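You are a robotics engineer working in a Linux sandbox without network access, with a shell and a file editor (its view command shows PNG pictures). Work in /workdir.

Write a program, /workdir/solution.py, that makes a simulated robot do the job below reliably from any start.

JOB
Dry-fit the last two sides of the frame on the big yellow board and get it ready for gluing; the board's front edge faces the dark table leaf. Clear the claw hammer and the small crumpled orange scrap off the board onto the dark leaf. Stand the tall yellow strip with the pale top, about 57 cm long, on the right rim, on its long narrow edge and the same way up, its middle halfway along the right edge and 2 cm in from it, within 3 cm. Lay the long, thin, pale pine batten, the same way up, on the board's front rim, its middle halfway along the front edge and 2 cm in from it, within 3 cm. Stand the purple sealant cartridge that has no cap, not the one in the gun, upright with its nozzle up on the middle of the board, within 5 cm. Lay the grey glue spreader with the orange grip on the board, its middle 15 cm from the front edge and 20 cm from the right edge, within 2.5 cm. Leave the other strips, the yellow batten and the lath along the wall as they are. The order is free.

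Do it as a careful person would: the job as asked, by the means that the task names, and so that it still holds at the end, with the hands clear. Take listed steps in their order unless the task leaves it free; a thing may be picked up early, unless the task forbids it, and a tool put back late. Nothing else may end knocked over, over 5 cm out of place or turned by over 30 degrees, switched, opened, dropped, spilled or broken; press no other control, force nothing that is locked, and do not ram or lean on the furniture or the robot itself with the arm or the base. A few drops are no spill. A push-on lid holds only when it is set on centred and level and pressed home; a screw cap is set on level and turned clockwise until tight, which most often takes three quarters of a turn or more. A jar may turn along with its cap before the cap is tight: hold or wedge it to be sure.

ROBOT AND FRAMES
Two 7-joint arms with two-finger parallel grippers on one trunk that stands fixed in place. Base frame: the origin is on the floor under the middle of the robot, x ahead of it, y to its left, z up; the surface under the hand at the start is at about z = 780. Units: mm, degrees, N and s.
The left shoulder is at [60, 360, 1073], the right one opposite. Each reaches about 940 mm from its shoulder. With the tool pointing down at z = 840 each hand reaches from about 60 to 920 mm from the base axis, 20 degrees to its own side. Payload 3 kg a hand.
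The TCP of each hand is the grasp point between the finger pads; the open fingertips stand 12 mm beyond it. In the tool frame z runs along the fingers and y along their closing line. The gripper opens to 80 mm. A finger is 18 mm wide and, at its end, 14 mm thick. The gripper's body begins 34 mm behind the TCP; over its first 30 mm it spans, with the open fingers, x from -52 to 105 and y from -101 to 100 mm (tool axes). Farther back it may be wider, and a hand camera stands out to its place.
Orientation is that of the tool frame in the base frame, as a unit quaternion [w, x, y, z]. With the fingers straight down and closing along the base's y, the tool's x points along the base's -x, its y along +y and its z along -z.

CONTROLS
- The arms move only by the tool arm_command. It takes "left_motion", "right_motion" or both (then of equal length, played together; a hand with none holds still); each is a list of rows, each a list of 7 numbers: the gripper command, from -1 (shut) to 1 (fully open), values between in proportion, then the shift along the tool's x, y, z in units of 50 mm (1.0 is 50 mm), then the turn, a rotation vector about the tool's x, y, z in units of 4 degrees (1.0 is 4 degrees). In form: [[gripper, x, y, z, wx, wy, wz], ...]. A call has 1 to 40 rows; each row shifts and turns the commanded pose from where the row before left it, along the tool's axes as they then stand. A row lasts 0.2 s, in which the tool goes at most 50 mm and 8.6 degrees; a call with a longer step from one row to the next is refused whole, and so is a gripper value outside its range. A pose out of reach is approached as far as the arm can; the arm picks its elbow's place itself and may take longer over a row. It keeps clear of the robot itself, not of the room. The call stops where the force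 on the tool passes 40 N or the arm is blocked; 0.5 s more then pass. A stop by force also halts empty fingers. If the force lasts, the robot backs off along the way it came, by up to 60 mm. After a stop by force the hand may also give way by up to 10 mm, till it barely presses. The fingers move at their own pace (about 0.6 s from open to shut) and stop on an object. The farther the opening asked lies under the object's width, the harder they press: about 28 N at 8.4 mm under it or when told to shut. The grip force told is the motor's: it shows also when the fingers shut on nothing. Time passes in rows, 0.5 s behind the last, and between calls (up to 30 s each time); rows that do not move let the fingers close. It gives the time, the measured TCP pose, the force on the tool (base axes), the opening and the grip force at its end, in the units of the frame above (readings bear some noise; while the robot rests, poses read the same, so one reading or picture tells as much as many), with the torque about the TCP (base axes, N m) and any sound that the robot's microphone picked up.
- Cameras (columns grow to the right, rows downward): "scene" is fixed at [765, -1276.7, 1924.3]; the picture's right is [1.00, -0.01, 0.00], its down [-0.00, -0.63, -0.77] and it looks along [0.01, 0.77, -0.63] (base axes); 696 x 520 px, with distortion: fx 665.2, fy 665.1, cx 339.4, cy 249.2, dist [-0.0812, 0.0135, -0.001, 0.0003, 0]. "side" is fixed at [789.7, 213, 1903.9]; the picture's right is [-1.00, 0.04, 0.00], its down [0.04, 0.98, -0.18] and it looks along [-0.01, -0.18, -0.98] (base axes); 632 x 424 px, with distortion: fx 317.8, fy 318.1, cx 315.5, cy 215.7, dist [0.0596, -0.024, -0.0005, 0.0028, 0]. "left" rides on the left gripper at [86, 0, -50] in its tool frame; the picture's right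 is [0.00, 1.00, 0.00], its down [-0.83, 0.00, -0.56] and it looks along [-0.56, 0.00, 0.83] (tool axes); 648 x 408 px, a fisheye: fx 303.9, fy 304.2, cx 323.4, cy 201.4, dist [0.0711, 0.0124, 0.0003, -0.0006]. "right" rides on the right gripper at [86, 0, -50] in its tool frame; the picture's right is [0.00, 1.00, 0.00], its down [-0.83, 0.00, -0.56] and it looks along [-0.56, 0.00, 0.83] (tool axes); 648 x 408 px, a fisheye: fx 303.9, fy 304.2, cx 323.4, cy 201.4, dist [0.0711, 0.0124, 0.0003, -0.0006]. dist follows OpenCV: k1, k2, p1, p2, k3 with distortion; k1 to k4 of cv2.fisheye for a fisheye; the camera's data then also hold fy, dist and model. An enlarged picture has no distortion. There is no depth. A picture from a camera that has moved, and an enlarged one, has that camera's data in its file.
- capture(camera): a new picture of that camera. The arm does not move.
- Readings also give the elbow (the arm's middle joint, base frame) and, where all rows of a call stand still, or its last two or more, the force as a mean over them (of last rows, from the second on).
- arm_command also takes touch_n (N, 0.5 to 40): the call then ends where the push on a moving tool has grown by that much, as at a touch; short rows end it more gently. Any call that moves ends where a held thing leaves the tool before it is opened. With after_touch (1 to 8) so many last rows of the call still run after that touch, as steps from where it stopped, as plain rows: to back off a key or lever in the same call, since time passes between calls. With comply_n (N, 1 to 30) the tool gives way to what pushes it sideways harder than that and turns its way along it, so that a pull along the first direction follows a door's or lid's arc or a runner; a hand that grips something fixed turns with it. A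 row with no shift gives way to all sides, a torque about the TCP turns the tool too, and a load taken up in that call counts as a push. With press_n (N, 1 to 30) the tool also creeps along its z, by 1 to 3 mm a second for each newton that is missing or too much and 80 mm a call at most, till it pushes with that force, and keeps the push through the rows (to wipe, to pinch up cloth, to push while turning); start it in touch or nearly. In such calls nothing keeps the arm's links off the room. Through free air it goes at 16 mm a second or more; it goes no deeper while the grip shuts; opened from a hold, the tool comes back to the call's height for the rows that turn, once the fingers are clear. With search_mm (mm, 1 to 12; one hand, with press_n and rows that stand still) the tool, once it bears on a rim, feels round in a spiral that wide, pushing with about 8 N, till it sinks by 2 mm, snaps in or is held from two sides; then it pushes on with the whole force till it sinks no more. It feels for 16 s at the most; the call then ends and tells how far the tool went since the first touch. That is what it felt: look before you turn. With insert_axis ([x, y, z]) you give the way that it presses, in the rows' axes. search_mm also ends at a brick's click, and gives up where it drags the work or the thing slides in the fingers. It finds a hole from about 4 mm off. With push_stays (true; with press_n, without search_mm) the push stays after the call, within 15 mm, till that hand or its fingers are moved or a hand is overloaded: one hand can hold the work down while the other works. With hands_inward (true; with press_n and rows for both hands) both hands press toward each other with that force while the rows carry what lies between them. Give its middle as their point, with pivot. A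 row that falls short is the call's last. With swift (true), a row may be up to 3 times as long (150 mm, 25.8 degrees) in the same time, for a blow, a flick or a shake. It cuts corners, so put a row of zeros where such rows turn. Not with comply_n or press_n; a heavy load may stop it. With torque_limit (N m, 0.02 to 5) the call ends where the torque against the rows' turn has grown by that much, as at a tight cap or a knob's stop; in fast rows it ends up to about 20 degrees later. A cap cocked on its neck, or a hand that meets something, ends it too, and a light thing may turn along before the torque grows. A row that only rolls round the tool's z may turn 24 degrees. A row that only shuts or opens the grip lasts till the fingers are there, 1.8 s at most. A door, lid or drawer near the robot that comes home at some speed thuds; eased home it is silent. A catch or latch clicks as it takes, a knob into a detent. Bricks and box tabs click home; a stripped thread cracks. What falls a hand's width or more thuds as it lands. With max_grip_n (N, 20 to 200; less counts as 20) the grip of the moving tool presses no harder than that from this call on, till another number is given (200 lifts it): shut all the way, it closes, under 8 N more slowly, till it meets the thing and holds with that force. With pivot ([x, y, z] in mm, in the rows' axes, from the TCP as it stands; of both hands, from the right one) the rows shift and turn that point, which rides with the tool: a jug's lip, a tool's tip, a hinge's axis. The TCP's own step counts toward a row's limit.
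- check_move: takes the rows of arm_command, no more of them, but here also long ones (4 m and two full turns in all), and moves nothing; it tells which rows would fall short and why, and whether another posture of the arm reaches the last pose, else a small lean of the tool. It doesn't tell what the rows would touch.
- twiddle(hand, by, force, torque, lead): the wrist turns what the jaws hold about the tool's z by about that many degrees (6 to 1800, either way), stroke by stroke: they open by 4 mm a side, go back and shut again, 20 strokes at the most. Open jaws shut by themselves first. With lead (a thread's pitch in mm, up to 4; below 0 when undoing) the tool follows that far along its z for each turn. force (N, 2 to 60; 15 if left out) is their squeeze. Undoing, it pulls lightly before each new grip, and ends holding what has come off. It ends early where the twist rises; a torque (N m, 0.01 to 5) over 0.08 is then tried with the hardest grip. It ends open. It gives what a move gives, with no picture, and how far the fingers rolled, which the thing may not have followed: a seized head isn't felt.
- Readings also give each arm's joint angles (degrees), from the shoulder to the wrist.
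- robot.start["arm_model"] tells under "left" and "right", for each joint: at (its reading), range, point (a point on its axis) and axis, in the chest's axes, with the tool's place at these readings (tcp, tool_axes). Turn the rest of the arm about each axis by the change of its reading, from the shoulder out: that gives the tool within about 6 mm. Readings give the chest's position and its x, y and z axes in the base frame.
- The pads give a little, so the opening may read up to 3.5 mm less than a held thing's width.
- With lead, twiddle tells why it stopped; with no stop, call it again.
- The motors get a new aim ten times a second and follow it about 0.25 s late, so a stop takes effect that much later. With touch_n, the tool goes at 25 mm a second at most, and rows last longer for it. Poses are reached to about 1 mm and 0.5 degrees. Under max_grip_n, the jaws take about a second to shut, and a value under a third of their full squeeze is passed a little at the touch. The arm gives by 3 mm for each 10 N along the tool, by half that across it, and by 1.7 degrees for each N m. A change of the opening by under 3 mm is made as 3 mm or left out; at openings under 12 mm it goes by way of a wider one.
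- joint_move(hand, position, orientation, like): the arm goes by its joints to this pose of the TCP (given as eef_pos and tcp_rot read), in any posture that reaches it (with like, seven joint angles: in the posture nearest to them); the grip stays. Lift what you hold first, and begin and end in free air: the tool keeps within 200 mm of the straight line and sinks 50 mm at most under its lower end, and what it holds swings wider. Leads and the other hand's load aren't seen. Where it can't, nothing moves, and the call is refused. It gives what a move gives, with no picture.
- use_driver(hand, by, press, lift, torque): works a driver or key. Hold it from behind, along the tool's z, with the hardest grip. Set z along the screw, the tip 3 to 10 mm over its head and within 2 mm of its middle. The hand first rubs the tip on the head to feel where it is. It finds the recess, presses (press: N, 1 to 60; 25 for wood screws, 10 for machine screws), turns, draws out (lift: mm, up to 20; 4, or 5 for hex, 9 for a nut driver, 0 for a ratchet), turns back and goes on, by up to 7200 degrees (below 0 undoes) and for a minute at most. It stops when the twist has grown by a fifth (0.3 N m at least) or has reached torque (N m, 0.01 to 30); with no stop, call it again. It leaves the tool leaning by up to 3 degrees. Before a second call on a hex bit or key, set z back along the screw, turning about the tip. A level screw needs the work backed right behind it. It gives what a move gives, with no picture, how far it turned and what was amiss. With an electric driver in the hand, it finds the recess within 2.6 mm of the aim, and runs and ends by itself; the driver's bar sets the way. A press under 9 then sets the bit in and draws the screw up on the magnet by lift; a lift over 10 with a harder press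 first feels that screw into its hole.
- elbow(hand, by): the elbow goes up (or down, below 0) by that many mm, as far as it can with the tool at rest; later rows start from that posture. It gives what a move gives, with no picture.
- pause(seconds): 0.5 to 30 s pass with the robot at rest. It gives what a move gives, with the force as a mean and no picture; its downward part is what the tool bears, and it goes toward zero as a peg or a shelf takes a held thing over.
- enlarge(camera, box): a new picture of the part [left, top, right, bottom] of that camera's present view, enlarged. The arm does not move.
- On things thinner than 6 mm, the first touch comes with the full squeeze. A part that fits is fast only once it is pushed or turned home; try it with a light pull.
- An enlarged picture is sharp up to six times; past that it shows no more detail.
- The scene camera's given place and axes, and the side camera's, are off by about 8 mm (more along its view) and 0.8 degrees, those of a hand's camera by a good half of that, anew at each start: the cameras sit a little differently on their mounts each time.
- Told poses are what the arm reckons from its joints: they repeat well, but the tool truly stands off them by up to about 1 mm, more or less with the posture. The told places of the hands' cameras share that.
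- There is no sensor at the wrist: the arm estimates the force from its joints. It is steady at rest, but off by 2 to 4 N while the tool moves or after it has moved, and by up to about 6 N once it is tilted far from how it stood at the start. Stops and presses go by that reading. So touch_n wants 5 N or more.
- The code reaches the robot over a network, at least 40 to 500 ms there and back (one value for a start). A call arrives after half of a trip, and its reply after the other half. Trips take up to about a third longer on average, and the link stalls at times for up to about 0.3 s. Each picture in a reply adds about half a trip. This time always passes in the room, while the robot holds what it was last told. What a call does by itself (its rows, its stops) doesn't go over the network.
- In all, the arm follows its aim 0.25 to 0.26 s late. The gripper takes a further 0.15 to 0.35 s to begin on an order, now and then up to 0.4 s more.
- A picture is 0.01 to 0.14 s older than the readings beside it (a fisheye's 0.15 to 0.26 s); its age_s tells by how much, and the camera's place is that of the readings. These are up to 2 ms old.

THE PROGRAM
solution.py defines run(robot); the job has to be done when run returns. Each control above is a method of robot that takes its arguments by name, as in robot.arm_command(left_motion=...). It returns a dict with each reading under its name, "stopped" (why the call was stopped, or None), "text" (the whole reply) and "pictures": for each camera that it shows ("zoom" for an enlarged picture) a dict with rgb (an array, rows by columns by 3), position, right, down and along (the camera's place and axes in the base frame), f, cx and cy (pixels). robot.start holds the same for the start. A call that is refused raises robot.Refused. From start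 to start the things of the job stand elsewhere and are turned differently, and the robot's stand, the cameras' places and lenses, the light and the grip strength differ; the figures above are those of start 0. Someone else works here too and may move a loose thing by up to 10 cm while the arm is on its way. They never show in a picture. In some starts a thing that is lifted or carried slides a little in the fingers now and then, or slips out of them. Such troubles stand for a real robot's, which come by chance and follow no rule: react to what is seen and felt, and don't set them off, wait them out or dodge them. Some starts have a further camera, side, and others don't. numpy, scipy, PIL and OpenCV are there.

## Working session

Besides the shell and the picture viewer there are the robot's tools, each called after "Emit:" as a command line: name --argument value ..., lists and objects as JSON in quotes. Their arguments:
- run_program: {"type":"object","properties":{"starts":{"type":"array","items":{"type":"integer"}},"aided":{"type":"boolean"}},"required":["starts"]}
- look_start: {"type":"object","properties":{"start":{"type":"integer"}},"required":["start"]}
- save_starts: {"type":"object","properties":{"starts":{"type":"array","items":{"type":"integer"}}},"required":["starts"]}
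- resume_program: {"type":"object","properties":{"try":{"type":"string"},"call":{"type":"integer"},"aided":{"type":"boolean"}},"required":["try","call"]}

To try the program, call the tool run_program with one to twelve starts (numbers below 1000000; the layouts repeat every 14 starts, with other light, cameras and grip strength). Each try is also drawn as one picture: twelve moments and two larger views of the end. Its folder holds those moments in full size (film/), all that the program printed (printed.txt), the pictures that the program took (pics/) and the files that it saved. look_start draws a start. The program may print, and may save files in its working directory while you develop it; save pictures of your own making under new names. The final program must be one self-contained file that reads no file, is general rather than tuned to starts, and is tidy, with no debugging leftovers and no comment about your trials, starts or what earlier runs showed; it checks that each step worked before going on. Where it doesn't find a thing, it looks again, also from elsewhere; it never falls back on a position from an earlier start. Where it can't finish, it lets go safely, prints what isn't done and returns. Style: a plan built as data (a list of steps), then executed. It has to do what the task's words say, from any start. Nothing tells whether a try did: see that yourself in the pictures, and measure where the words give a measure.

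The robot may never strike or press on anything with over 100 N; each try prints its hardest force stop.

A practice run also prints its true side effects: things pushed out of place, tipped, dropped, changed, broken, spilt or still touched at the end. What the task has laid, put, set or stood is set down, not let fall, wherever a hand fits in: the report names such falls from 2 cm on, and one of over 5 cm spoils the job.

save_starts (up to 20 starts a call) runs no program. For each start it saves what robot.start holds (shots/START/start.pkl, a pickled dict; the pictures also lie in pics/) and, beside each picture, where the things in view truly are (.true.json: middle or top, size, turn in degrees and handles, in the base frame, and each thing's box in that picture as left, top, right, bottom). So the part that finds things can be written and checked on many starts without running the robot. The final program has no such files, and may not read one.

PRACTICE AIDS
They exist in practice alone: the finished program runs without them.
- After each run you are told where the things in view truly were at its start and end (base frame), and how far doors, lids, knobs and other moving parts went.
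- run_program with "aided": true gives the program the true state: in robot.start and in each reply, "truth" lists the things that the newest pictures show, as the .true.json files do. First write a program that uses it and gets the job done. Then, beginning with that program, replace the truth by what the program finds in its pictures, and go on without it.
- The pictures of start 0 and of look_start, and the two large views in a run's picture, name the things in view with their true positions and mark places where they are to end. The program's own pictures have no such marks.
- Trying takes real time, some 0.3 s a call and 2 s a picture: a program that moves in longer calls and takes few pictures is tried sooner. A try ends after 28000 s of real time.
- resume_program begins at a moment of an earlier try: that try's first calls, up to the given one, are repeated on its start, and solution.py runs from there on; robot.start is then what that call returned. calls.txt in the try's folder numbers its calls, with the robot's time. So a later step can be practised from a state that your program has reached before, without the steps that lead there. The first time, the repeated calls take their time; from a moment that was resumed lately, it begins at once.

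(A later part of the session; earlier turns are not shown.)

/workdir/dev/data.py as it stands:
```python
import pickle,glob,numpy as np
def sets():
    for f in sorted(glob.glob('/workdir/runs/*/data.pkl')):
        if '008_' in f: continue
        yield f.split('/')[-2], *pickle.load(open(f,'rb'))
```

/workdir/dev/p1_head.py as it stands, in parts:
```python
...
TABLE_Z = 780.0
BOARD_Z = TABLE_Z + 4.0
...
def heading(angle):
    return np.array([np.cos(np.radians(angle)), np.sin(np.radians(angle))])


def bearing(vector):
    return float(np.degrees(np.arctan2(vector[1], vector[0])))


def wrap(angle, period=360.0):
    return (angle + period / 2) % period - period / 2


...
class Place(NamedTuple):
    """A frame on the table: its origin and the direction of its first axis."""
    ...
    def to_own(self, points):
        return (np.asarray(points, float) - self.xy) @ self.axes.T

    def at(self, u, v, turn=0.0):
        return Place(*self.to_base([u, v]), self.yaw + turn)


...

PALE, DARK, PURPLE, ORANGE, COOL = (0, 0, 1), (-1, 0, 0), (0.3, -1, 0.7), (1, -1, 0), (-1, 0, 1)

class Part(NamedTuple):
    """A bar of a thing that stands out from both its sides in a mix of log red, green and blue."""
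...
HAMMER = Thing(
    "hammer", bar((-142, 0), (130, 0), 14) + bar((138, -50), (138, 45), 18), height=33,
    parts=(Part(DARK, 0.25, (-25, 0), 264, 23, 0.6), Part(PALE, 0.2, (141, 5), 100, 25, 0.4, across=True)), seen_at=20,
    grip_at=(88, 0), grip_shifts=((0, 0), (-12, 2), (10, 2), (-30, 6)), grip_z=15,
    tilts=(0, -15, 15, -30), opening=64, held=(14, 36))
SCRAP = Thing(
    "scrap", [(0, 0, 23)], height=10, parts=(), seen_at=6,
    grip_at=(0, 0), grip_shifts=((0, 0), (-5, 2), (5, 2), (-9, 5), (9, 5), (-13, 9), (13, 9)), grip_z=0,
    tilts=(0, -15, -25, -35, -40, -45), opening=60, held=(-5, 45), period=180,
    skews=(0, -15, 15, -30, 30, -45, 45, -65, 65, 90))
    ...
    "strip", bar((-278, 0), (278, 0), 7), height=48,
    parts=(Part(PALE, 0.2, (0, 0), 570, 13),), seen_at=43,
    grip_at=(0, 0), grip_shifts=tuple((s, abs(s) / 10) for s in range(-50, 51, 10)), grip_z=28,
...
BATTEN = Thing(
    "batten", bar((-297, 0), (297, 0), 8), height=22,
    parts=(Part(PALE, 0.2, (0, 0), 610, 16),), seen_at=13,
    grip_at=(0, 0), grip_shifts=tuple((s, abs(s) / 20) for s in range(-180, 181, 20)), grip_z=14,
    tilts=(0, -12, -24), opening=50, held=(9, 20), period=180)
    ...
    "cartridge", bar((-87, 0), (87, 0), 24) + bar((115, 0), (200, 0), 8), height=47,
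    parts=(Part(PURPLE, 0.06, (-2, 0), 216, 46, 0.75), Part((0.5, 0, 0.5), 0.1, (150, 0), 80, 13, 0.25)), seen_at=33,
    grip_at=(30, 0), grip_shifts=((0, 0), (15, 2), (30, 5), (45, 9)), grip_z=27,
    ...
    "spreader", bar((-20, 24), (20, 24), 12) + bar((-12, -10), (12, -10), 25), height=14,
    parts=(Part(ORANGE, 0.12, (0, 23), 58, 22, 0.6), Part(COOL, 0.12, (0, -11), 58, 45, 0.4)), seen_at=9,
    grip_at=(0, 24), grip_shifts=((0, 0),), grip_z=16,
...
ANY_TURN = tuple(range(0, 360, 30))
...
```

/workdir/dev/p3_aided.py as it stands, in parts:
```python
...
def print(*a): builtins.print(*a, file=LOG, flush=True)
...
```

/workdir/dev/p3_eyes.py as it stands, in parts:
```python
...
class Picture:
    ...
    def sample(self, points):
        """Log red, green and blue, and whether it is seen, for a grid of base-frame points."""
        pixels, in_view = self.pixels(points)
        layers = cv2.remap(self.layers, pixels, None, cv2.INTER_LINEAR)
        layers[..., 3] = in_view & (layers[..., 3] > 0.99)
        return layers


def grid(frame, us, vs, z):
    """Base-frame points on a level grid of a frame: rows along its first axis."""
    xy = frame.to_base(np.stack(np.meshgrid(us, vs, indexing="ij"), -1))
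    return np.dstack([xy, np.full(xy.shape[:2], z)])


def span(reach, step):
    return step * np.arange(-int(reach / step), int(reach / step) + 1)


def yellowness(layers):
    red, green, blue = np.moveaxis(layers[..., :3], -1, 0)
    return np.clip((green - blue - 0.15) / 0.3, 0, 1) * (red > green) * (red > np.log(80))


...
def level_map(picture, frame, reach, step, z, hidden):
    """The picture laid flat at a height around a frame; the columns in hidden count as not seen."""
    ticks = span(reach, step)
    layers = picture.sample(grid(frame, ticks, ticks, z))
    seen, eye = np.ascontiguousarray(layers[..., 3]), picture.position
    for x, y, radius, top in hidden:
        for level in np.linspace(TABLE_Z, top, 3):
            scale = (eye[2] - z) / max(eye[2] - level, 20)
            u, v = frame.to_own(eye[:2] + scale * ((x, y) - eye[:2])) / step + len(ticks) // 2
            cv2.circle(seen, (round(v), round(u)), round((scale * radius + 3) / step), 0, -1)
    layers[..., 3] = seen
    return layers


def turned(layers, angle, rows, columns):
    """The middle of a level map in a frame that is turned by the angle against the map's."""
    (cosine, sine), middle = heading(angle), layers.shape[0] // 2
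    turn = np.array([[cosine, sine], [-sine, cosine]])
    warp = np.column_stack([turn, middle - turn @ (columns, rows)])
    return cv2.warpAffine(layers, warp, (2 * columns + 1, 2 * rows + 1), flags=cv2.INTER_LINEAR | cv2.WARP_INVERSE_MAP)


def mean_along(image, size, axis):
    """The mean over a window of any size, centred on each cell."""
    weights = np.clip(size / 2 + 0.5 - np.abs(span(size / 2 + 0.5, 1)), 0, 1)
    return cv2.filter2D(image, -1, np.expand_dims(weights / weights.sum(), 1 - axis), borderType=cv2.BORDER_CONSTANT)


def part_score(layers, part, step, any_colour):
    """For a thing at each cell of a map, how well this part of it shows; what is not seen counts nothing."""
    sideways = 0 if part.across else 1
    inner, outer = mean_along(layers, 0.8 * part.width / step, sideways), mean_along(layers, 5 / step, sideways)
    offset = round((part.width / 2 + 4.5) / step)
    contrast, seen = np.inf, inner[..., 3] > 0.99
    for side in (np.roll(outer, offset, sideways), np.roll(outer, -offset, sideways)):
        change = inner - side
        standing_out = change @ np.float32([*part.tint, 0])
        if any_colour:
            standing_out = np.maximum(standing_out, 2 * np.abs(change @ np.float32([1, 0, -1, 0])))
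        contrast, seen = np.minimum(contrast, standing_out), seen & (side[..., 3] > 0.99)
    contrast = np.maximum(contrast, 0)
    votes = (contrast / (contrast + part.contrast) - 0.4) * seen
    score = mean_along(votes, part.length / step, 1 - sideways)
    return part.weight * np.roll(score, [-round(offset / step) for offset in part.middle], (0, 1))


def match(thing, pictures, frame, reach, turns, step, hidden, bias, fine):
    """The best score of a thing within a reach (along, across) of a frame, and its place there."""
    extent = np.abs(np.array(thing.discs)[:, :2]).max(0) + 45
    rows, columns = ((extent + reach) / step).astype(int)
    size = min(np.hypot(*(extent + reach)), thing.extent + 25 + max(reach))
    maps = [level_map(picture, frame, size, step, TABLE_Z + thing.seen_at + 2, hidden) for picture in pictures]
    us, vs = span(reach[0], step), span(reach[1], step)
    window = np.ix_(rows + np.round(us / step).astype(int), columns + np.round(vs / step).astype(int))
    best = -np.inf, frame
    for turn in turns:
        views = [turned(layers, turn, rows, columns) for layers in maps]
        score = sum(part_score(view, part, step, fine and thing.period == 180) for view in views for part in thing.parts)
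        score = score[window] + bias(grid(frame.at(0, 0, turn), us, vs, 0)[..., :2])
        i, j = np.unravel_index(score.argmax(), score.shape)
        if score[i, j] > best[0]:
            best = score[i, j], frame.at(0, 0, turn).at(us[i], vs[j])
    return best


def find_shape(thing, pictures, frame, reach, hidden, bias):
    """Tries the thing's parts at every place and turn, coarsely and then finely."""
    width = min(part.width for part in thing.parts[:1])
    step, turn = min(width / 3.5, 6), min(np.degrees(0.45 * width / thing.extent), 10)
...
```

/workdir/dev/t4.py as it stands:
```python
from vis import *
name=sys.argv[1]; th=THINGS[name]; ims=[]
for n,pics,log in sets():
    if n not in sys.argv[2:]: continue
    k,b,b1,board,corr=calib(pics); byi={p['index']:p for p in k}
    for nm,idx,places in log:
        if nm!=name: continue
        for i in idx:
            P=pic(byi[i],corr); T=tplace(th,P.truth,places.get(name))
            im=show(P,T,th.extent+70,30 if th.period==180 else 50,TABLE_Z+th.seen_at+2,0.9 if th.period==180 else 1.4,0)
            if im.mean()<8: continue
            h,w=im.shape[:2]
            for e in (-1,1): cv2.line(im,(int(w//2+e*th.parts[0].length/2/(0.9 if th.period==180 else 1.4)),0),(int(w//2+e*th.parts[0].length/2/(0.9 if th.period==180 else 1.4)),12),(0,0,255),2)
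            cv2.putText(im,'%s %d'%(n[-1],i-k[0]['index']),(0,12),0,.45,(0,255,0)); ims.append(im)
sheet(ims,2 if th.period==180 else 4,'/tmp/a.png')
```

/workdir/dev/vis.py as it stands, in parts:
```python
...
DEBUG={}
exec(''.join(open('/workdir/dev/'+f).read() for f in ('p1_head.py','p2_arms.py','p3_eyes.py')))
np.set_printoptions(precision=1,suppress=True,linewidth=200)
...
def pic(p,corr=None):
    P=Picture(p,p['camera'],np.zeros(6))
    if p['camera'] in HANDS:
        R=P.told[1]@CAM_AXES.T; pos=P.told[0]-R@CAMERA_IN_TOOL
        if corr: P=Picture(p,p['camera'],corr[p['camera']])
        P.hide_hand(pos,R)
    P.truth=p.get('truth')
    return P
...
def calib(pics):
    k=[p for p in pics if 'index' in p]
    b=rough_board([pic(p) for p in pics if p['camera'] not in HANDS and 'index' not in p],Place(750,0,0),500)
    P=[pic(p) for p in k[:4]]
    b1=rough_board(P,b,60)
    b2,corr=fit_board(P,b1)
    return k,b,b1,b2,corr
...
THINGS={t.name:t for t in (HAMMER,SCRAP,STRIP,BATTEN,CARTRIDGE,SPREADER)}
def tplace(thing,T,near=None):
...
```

View /tmp/a.png

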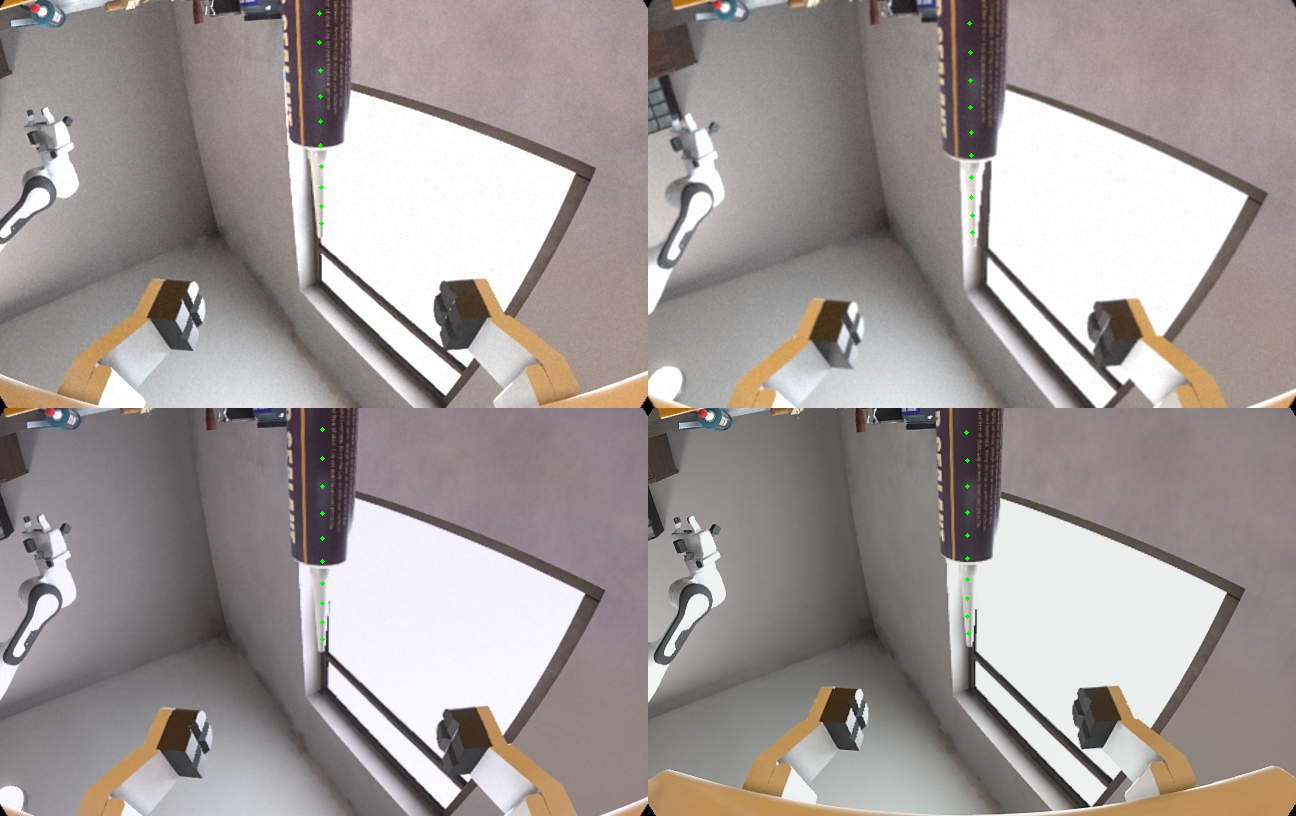

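```bash
cd /workdir/dev && python - <<'E'
import re
s=open('p1_head.py').read()
s=s.replace('''PALE, DARK, PURPLE, ORANGE, COOL = (0, 0, 1), (-1, 0, 0), (0.3, -1, 0.7), (1, -1, 0), (-1, 0, 1)''',
'''PALE, WHITE, BLACK = (0, 0, 1), (0.5, 0, 0.5), (-1.5, 0, 0.5)
PURPLE, ORANGE, COOL = (0, -1, 1), (1, -1, 0), (-1, 0, 1)''')
s=s.replace('''parts=(Part(DARK, 0.25, (-25, 0), 264, 23, 0.6), Part(PALE, 0.2, (141, 5), 100, 25, 0.4, across=True)), seen_at=20,''',
'''parts=(Part(BLACK, 0.15, (-25, 0), 264, 23, 0.6), Part(PALE, 0.2, (141, 5), 100, 25, 0.4, across=True)), seen_at=20,''')
s=s.replace('''parts=(Part(PALE, 0.2, (0, 0), 570, 13),), seen_at=43,''','''parts=(Part(PALE, 0.15, (0, 0), 570, 13, 0.75), Part(WHITE, 0.08, (90, 0), 7, 120, 0.25, across=True)), seen_at=43,''')
s=s.replace('''parts=(Part(PURPLE, 0.06, (-2, 0), 216, 46, 0.75), Part((0.5, 0, 0.5), 0.1, (150, 0), 80, 13, 0.25)), seen_at=33,''','''parts=(Part(PURPLE, 0.06, (-2, 0), 216, 46, 0.75), Part(WHITE, 0.1, (150, 0), 80, 13, 0.25)), seen_at=33,''')
s=s.replace('Part(COOL, 0.12, (0, -11)','Part(COOL, 0.05, (0, -11)')
open('p1_head.py','w').write(s)
s=open('p3_eyes.py').read()
a=s.index('def part_score'); 
s=s[:a]+'''def part_score(layers, part, step, any_colour):
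    """For a thing at each cell of a map, how well this part of it shows; what is not seen counts nothing."""
    sideways, margin = 0 if part.across else 1, np.clip(part.width / 4, 4.5, 10)
    inner, outer = mean_along(layers, 0.8 * part.width / step, sideways), mean_along(layers, margin / step, sideways)
    offset = round((part.width / 2 + margin) / step)
    left, right = inner - np.roll(outer, offset, sideways), inner - np.roll(outer, -offset, sideways)
    seen = (inner[..., 3] > 0.99) & (left[..., 3] < 0.01) & (right[..., 3] < 0.01)
    tint = np.float32([*part.tint, 0])
    contrast = np.maximum(np.minimum(left @ tint, right @ tint), 0)
    if any_colour:
        contrast = np.maximum(contrast, np.sqrt(np.maximum(np.einsum("ijk,ijk->ij", left, right), 0)))
    votes = (contrast / (contrast + part.contrast) - VOTE) * seen
    score = mean_along(votes, part.length / step, 1 - sideways)
    return part.weight * np.roll(score, [-round(offset / step) for offset in part.middle], (0, 1))


def match(thing, pictures, frame, reach, turns, step, hidden, bias, fine):
    """The best score of a thing within a reach (along, across) of a frame, and its place there."""
    extent = np.abs(np.array(thing.discs)[:, :2]).max(0) + 45
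    rows, columns = ((extent + reach) / step).astype(int)
    size = min(np.hypot(*(extent + reach)), thing.extent + 25 + max(reach))
    maps = [level_map(picture, frame, size, step, TABLE_Z + thing.seen_at + 2, hidden) for picture in pictures]
    us, vs = span(reach[0], step), span(reach[1], step)
    window = np.ix_(rows + np.round(us / step).astype(int), columns + np.round(vs / step).astype(int))
    best = -np.inf, frame
    for turn in turns:
        views = [turned(layers, turn, rows, columns) for layers in maps]
        score = sum(part_score(view, part, step, fine and part.length > 500) for view in views for part in thing.parts)
        score = score[window] + bias(grid(frame.at(0, 0, turn), us, vs, 0)[..., :2])
        i, j = np.unravel_index(score.argmax(), score.shape)
        if score[i, j] > best[0]:
            best = score[i, j], frame.at(0, 0, turn).at(us[i], vs[j])
    return best


def find_shape(thing, pictures, frame, reach, hidden, bias):
    """Tries the thing's parts at every place and turn, coarsely and then finely."""
    width = thing.parts[0].width
    step, turn = min(width / 3.5, 6), min(np.degrees(0.45 * width / thing.extent), 10)
    turns = np.arange(0, 360 if len(thing.parts) > 1 else 180, turn)
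    score, place = match(thing, pictures, frame, (reach, reach), turns, step, hidden, bias, False)
    DEBUG['score'] = score
    if score < 0.1:
        return None
    DEBUG['fine'], place = match(thing, pictures, place, (thing.extent / 4 + 10, 8), span(turn, turn / 6), 1.0, hidden, bias, True)
    return place


def disc_mean(image, radius):
    ticks = span(radius, 1)
    disc = (np.hypot(*np.meshgrid(ticks, ticks)) <= radius).astype(np.float32)
    return cv2.filter2D(image, -1, disc / disc.sum(), borderType=cv2.BORDER_CONSTANT)


def find_creases(pictures, frame, reach, hidden, bias):
    """A small yellow or orange patch full of edges with none around it; its first axis runs along them."""
    step = 1.5
    ticks = span(reach + 50, step)
    cells, score, slopes = grid(frame, ticks, ticks, 0)[..., :2], 0, []
    for picture in pictures:
        layers = level_map(picture, frame, reach + 50, step, TABLE_Z + SCRAP.seen_at + 2, hidden)
        slope = np.dstack(np.gradient(cv2.GaussianBlur(layers[..., 1], (0, 0), 0.8), step))
        steep = np.linalg.norm(slope, axis=2) + 1e-9
        edges = steep ** 2 / (steep ** 2 + 0.018 ** 2) * cv2.erode(layers[..., 3], np.ones((7, 7)))
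        edges = (edges * cv2.dilate(yellowness(layers).astype(np.float32), np.ones((5, 5)))).astype(np.float32)
        around = disc_mean(edges, 12 / step)
        around = np.max([np.roll(around, np.round(40 / step * heading(a)).astype(int), (0, 1)) for a in ANY_TURN], 0)
        score = score + np.maximum(disc_mean(edges, 18 / step) - 0.8 * around, 0)
        slopes.append(slope * (edges / steep)[..., None])
    score = score + bias(cells) - 9 * (np.linalg.norm(cells - frame.xy, axis=2) > reach)
    DEBUG['score'] = score.max()
    if score.max() < 0.15:
        return None
    middle, slopes = cells[np.unravel_index(score.argmax(), score.shape)], np.array(slopes)
    for _ in range(3):
        near = np.linalg.norm(cells - middle, axis=2) < 28
        middle = np.average(cells[near], 0, np.linalg.norm(slopes[:, near], axis=2).sum(0))
    across = slopes[:, near].reshape(-1, 2)
    return Place(*middle, frame.yaw + bearing(np.linalg.eigh(across.T @ across)[1][:, 0]))
VOTE=0.25
'''
open('p3_eyes.py','w').write(s)
E
cat > t3.py <<'E'
from vis import *
import os,multiprocessing as mp
cv2.setNumThreads(1)
def obst(places,but):
    c=[THINGS[n].columns(Place(*p),BOARD_Z+THINGS[n].height) for n,p in places.items() if n!=but]
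    return np.vstack(c) if c else np.zeros((0,4))
only=[a for a in sys.argv[1:] if a in THINGS]; pre=[a for a in sys.argv[1:] if a[0]=='0']; mode=[a for a in sys.argv[1:] if a in('local','global')]
def work(a):
    n,pics,log=a
    k,b,b1,board,corr=calib(pics); byi={p['index']:p for p in k}; out={}
    for name,idx,places in log:
        th=THINGS[name]
        if (only and name not in only): continue
        near=places.get(name)
        if mode and (mode[0]=='local')!=bool(near): continue
        P=[pic(byi[i],corr) for i in idx]; T=tplace(th,P[-1].truth,near)
        if th is HAMMER: T=T.at(0,5)
        def bias(xy):
            u,v=np.moveaxis(board.to_own(xy),-1,0)
            return np.where((u<250)&(u>-560)&(v>-640)&((v<370)|(u<-300)),0,-9)-(np.linalg.norm(xy-near[:2],axis=-1)/5000 if near else 0)
        t=time.time(); DEBUG['fine']=0
        a=(P,Place(*near) if near else board.at(-150,-130),130 if near else 520-0.6*th.extent,obst(places,name),bias)
        f=find_creases(*a) if th is SCRAP else find_shape(th,*a)
        out.setdefault(name,[]).append('%.2f'%DEBUG['score']+(' (%d %d %.1f)'%(*T.to_own(f.xy),wrap(f.yaw-T.yaw,180 if th in(BATTEN,SCRAP) else 360)) if f else ' NONE')+(' %.0fs'%(time.time()-t) if time.time()-t>3 else ''))
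    return n,out
S=[s for s in sets() if s[0]!='009_start0' and (not pre or any(s[0].startswith(p) for p in pre))]
with mp.Pool(2) as p: R=p.map(work,S,1)
for name in THINGS:
    if any(name in o for n,o in R): print(name)
    for n,o in R:
        if name in o: print('  ',n[1:3]+'_'+n[9:],' | '.join(o[name]))
E
time OMP_NUM_THREADS=1 OPENBLAS_NUM_THREADS=1 python t3.py 011 010_start0 010_start3
```

```text
hammer
   10_0 1.66 (-2 0 0.3) | 0.43 (0 -2 -2.4) | 0.29 (4 -2 -3.7)
   10_3 1.54 (-1 0 0.4) | 0.43 (-1 -3 -1.9) | 0.31 (0 -2 -1.2)
   11_11 1.09 (-2 0 -0.1) | 0.43 (-2 -3 -2.4) | 0.36 (-1 -7 -0.6)
   11_15 1.26 (-2 1 -0.5) | 0.43 (0 -3 -2.4) | 0.33 (0 -6 -1.9)
   11_22 1.28 (-3 -1 -0.0) | 0.43 (-1 -3 -1.8) | 0.31 (-2 -7 -1.9)
   11_5 1.17 (-2 0 0.4) | 0.43 (-1 -3 -1.8) | 0.29 (-1 -7 -1.2)
   11_7 1.16 (-1 0 -0.9) | 0.37 (3 0 -0.1) | 0.35 (-2 -8 -3.7)
scrap
   10_0 1.03 (-303 -494 -80.8) | 0.61 (0 0 -1.3) | 0.42 (-1 -3 -8.6)
   10_3 1.07 (-307 -491 74.0) | 0.59 (2 0 -3.9) | 0.41 (-1 -2 -10.1)
   11_11 1.13 (-3 2 9.2) | 0.56 (-3 1 -1.0) | 0.44 (0 0 -0.7)
   11_15 1.13 (-2 0 8.2) | 0.62 (0 2 1.9) | 0.52 (3 -2 -9.1)
   11_22 1.18 (-4 3 6.0) | 0.60 (0 2 -2.6) | 0.42 (0 0 -2.7)
   11_5 1.14 (-3 2 3.5) | 0.60 (0 1 -2.8) | 0.39 (0 -1 -3.0)
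   11_7 1.10 (-3 0 7.8) | 0.61 (-1 0 2.8) | 0.43 (-1 -3 -5.9)
strip
   10_0 0.64 (-9 -6 -179.1) 11s | 0.27 (-2 2 0.0) | 0.38 (-8 2 0.1) | 0.18 (-2 1 0.0) | 0.38 (-12 0 -0.4)
   10_3 0.76 (-10 -5 -178.8) 11s | 0.29 (-13 4 -1.0) | 0.38 (-8 2 0.0) | 0.18 (50 12 -177.3) | 0.40 (-7 0 -0.2)
   11_11 1.02 (-8 -1 0.4) 11s | 0.26 (-4 -1 0.0) | 0.37 (-9 -1 0.0)
   11_15 0.76 (-8 -1 0.1) 12s | 0.22 (-17 0 0.0) | 0.39 (-10 2 -0.5) | 0.31 (-5 1 0.0) | 0.38 (-9 0 -0.2)
   11_22 0.73 (-5 -3 0.5) 11s | 0.33 (0 1 -0.5) | 0.40 (-8 0 0.6) | 0.17 (0 0 0.8) | 0.40 (-8 -1 0.0)
   11_5 0.88 (-7 -3 0.3) 11s | 0.31 (-2 2 -0.8) | 0.39 (-9 0 0.0) | 0.18 (-3 0 0.0) | 0.41 (-9 0 -0.2)
   11_7 0.66 (-10 -5 -178.8) 11s | 0.19 (-49 2 -0.7) | 0.44 (-6 2 0.0) | 0.27 (-18 2 0.0) | 0.43 (-9 0 -0.2)
batten
   10_0 0.88 (4 5 -1.6) | 0.36 (0 0 0.0) | 0.61 (0 0 -0.6)
   10_3 1.05 (11 5 -1.5) 3s | 0.30 (0 0 -0.7) | 0.62 (0 0 0.2)
   11_11 0.93 (5 1 -0.5) 3s | 0.32 (0 0 0.0) | 0.62 (0 0 0.0)
   11_15 0.75 (9 8 -1.8) 3s | 0.27 (0 -1 -0.6) | 0.62 (-1 0 0.0)
   11_22 0.87 (8 4 -1.3) 3s | 0.30 (0 -2 0.0) | 0.63 (1 0 0.0)
   11_5 0.94 (7 1 -0.6) 3s | 0.37 (0 0 0.0) | 0.63 (0 -1 0.0)
   11_7 0.76 (4 7 -1.8) 3s | 0.25 (0 3 -0.1) | 0.63 (1 1 0.0)
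cartridge
   10_0 0.62 (-4 -4 -0.4) | 0.28 (-24 0 -0.8) | 0.43 (-2 0 0.2) | 0.28 (-7 0 0.0) | 0.52 (-2 0 0.0) | 0.50 (7 2 0.0)
   10_3 0.67 (-2 -4 -0.3) | 0.29 (-23 -2 0.2) | 0.47 (-3 0 -0.8) | 0.32 (-8 -1 0.0) | 0.52 (-4 -1 0.0) | 0.49 (3 3 0.0)
   11_11 0.63 (-5 0 -2.1) | 0.38 (-17 -3 0.2) | 0.44 (-1 -1 0.2) | 0.35 (-7 4 -1.9) | 0.52 (0 0 1.0) | 0.49 (3 -2 0.0)
   11_15 0.59 (-2 3 -2.5) | 0.31 (-17 0 -0.8) | 0.45 (-2 0 -0.8) | 0.33 (-5 -2 0.0) | 0.55 (0 -3 1.0) | 0.46 (3 1 0.0)
   11_22 0.71 (-3 -2 -1.1) | 0.34 (-20 -2 0.2) | 0.45 (-1 0 -0.8) | 0.33 (-6 4 -1.9) | 0.54 (-3 0 0.0) | 0.45 (5 0 0.0)
   11_5 0.70 (-4 -4 0.7) | 0.35 (-24 -2 0.0) | 0.44 (-2 0 -0.8) | 0.33 (-6 4 -2.9) | 0.53 (-2 0 1.0) | 0.47 (5 2 0.0)
   11_7 0.67 (-5 0 -1.3) | 0.25 (-25 -2 0.2) | 0.44 (-3 0 -0.8) | 0.26 (-5 5 -2.7) | 0.53 (-1 0 0.0) | 0.51 (5 4 0.0)
spreader
   10_0 1.12 (-4 3 -0.2) | 0.54 (0 3 0.0) | 0.52 (0 2 -1.0)
   10_3 1.15 (231 191 17.2) | 0.47 (1 0 5.0) | 0.45 (0 0 0.0)
   11_11 1.38 (2 4 2.3) | 0.56 (4 -1 3.3) | 0.52 (0 0 0.0)
   11_15 1.55 (0 2 1.2) | 0.56 (-1 3 -1.7) | 0.57 (0 2 -1.0) | 0.57 (0 2 -1.7) | 0.52 (2 2 0.0)
   11_22 1.09 (1 2 0.0) | 0.53 (3 3 3.3) | 0.52 (0 4 0.0)
   11_5 1.31 (2 0 -0.1) | 0.49 (2 1 10.0) | 0.52 (-1 4 0.0)
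   11_7 1.05 (4 3 -0.5) | 0.57 (2 -2 0.0) | 0.54 (0 0 -1.7)
real	1m46.488s
user	3m5.900s
sys	0m2.316s
```

```bash
cd /workdir/dev && python t4.py strip 011_start7 010_start3
```

```text
(no output)
```

View /tmp/a.png

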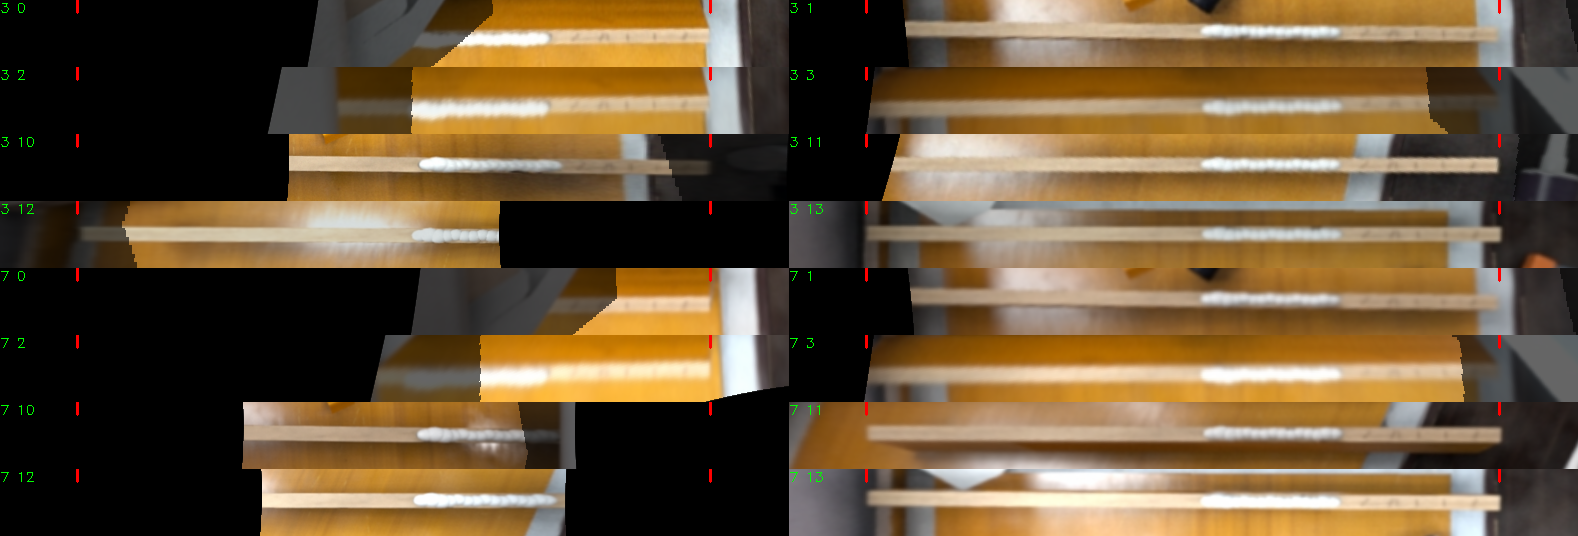

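```bash
cd /workdir/dev && python - <<'E'
s=open('p1_head.py').read()
s=s.replace("Part(WHITE, 0.08, (90, 0), 7, 120, 0.25, across=True)","Part(WHITE, 0.08, (80, 0), 7, 124, 0.25, across=True)")
s=s.replace("Part(PURPLE, 0.06, (-2, 0), 216, 46, 0.75), Part(WHITE, 0.1, (150, 0), 80, 13, 0.25)), seen_at=33","Part(PURPLE, 0.06, (-2, 0), 216, 44, 0.75), Part(WHITE, 0.1, (150, 0), 80, 13, 0.25)), seen_at=40")
open('p1_head.py','w').write(s)
s=open('p3_eyes.py').read()
s=s.replace('''    layers = picture.sample(grid(frame, ticks, ticks, z))
    seen, eye = np.ascontiguousarray(layers[..., 3]), picture.position
''','''    points, eye = grid(frame, ticks, ticks, z), picture.position
    layers = picture.sample(points)
    seen = layers[..., 3] * (np.linalg.norm(points - eye, axis=2) < 1.9 * (eye[2] - z))
''')
open('p3_eyes.py','w').write(s)
s=open('t3.py').read()
s=s.replace("if f else ' NONE')+","if f else ' NONE')+(' @%s'%board.to_own(f.xy).round() if f and np.linalg.norm(f.xy-T.xy)>60 else '')+")
open('t3.py','w').write(s)
E
time OMP_NUM_THREADS=1 OPENBLAS_NUM_THREADS=1 python t3.py scrap strip batten cartridge spreader
```

```text
scrap
   09_1 1.05 (-4 1 6.5) | 0.61 (-1 4 3.3) | 0.45 (3 0 -6.9)
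   10_0 1.03 (-303 -494 -80.8) @[ -40. -570.] | 0.61 (0 0 -1.3) | 0.42 (-1 -3 -8.6)
   10_2 1.15 (-307 -490 -87.1) @[ -41. -569.] | 0.57 (3 1 -4.0) | 0.45 (0 -1 -3.3)
   10_3 1.07 (-307 -491 74.0) @[ -41. -569.] | 0.59 (2 0 -3.9) | 0.41 (-1 -2 -10.1)
   10_4 1.04 (-303 -495 -83.8) @[ -41. -571.] | 0.61 (2 1 -4.3) | 0.40 (0 -1 -7.3)
   11_11 1.13 (-3 2 9.2) | 0.56 (-3 1 -1.0) | 0.44 (0 0 -0.7)
   11_15 1.13 (-2 0 8.2) | 0.62 (0 2 1.9) | 0.52 (3 -2 -9.1)
   11_22 1.18 (-4 3 6.0) | 0.60 (0 2 -2.6) | 0.42 (0 0 -2.7)
   11_5 1.14 (-3 2 3.5) | 0.60 (0 1 -2.8) | 0.39 (0 -1 -3.0)
   11_7 1.10 (-3 0 7.8) | 0.61 (-1 0 2.8) | 0.43 (-1 -3 -5.9)
strip
   09_1 0.88 (0 -2 -0.0) 14s | 0.25 (-5 0 -0.1) | 0.39 (2 0 0.0) | 0.31 (-6 2 0.0) | 0.40 (0 0 0.0)
   10_0 0.64 (-2 -6 1.0) 15s | 0.25 (8 2 0.0) | 0.38 (0 2 -0.1) | 0.12 (63 81 -171.2) @[-145. -234.] | 0.39 (-3 0 -0.4)
   10_2 0.71 (-19 -2 179.4) 14s | 0.26 (-7 0 0.0) | 0.37 (1 1 -0.1) | 0.23 (2 2 -0.4) | 0.38 (2 0 -0.2)
   10_3 0.75 (-19 -6 -178.8) 14s | 0.26 (-10 2 0.6) | 0.38 (0 3 0.0) | 0.13 (62 76 -170.7) @[-145. -239.] | 0.41 (1 0 -0.2)
   10_4 0.83 (3 -3 -0.4) 14s | 0.22 (-30 0 0.0) | 0.36 (0 0 0.4) | 0.12 (61 81 -170.7) @[-143. -233.] | 0.41 (0 0 0.2)
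   11_11 1.03 (3 -1 0.4) 14s | 0.26 (-3 -1 0.0) | 0.38 (-1 -1 -0.2)
   11_15 0.76 (1 -1 -0.0) 14s | 0.22 (-10 0 0.0) | 0.40 (0 2 -0.5) | 0.31 (5 2 -1.0) | 0.39 (1 0 -0.2)
   11_22 0.74 (2 -3 0.5) 13s | 0.22 (-13 0 0.7) | 0.41 (-1 0 0.6) | 0.13 (62 74 -171.2) @[-146. -237.] | 0.40 (0 -1 0.0)
   11_5 0.85 (1 -2 -0.1) 13s | 0.26 (-4 0 1.0) | 0.39 (0 0 0.0) | 0.13 (42 11 179.9) | 0.42 (1 0 0.0)
   11_7 0.62 (-19 -5 -178.8) 13s | 0.19 (-40 1 -0.1) | 0.45 (0 2 0.0) | 0.27 (-8 2 0.0) | 0.44 (0 0 -0.2)
batten
   09_1 0.95 (9 2 -0.7) 4s | 0.14 (0 -1 -0.1) | 0.62 (0 0 0.2)
   10_0 0.88 (4 5 -1.6) 4s | 0.16 (0 0 0.0) | 0.61 (0 0 -0.6)
   10_2 0.99 (3 3 -1.0) 4s | 0.23 (0 1 -1.1) | 0.57 (4 2 -0.6)
   10_3 1.05 (11 5 -1.5) 4s | 0.19 (0 -1 0.0) | 0.62 (0 0 0.2)
   10_4 1.11 (3 3 -0.7) 4s | 0.18 (0 1 0.0) | 0.55 (8 1 0.0)
   11_11 0.93 (5 1 -0.5) 4s | 0.17 (0 0 0.0) | 0.62 (0 0 0.0)
   11_15 0.75 (9 8 -1.8) 4s | 0.15 (0 -1 -0.6) | 0.62 (-1 0 0.0)
   11_22 0.87 (8 4 -1.3) 4s | 0.16 (0 -2 0.0) | 0.63 (1 0 0.0)
   11_5 0.94 (7 1 -0.6) 4s | 0.16 (0 0 0.0) | 0.63 (0 -1 0.0)
   11_7 0.76 (4 7 -1.8) 4s | 0.25 (0 3 -0.1) | 0.63 (1 1 0.0)
cartridge
   09_1 0.66 (-5 -2 -0.6) | 0.18 (1 9 174.5) | 0.37 (-4 0 0.9) | 0.20 (0 10 179.1) | 0.36 (-5 0 0.9) | 0.20 (0 10 179.1) | 0.47 (-3 0 0.0) | 0.41 (-4 1 0.0)
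   10_0 0.45 (-5 -3 -0.8) | 0.18 (-10 10 178.2) | 0.40 (-3 5 -1.8) | 0.24 (-8 9 -178.2) | 0.49 (-4 0 0.0) | 0.45 (0 2 0.0)
   10_2 0.53 (-4 -7 0.9) | 0.17 (-9 10 178.2) | 0.41 (-4 4 -2.8) | 0.27 (-1 4 -1.8) | 0.49 (-4 0 0.0) | 0.45 (-5 1 0.0)
   10_3 0.51 (-2 -8 0.2) | 0.19 (-11 10 178.2) | 0.43 (-5 0 -0.9) | 0.28 (-3 -1 0.0) | 0.48 (-5 -2 0.0) | 0.47 (-3 4 0.0)
   10_4 0.49 (-5 2 -2.4) | 0.20 (-11 10 178.2) | 0.43 (-5 5 -1.8) | 0.25 (-9 9 -178.2) | 0.47 (-4 0 0.0) | 0.40 (-3 1 0.0)
   11_11 0.57 (-6 -4 -0.6) | 0.24 (0 1 -3.6) | 0.41 (-3 -1 0.0) | 0.31 (-3 -2 0.0) | 0.48 (0 0 0.9) | 0.45 (-4 -2 0.0)
   11_15 0.54 (-3 0 -1.0) | 0.18 (-90 1 -2.8) @[ 122. -443.] | 0.43 (-3 -1 0.0) | 0.29 (-1 4 -2.7) | 0.54 (0 -3 0.9) | 0.40 (-4 1 0.0)
   11_22 0.56 (-4 -5 0.4) | 0.22 (-90 0 -1.8) @[ 121. -444.] | 0.43 (-3 3 -1.8) | 0.30 (-2 3 -1.8) | 0.52 (-3 -1 0.9) | 0.36 (-2 -1 0.0)
   11_5 0.49 (-5 -4 0.2) | 0.17 (-91 1 -2.8) @[ 121. -445.] | 0.42 (-3 4 -2.8) | 0.24 (-2 5 -2.7) | 0.51 (-3 0 0.9) | 0.46 (-2 1 0.0)
   11_7 0.55 (-5 -1 -0.7) | 0.17 (-9 10 178.2) | 0.42 (-3 4 -2.8) | 0.27 (-7 9 -178.2) | 0.49 (-2 0 0.0) | 0.47 (-2 4 0.0)
spreader
   09_1 1.59 (-1 0 1.6) | 0.40 (0 -2 0.0) | 0.52 (0 1 -1.0)
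   10_0 1.12 (-4 3 -0.2) | 0.54 (0 3 0.0) | 0.52 (0 2 -1.0)
   10_2 1.66 (-7 2 -0.3) | 0.56 (-1 4 0.0) | 0.52 (0 3 0.0)
   10_3 1.13 (230 191 15.5) @[-282. -608.] | 0.47 (1 0 5.0) | 0.45 (0 0 0.0)
   10_4 1.05 (2 0 -1.4) | 0.48 (3 1 5.0) | 0.52 (0 2 0.0)
   11_11 1.38 (2 4 2.3) | 0.56 (4 -1 3.3) | 0.52 (0 0 0.0)
   11_15 1.55 (0 2 1.2) | 0.56 (-1 3 -1.7) | 0.57 (0 2 -1.0) | 0.57 (0 2 -1.7) | 0.52 (2 2 0.0)
   11_22 1.09 (1 2 0.0) | 0.53 (3 3 3.3) | 0.52 (0 4 0.0)
   11_5 1.31 (2 0 -0.1) | 0.49 (2 1 10.0) | 0.52 (-1 4 0.0)
   11_7 1.05 (4 3 -0.5) | 0.57 (2 -2 0.0) | 0.54 (0 0 -1.7)
real	2m32.731s
user	4m58.221s
sys	0m3.650s
```

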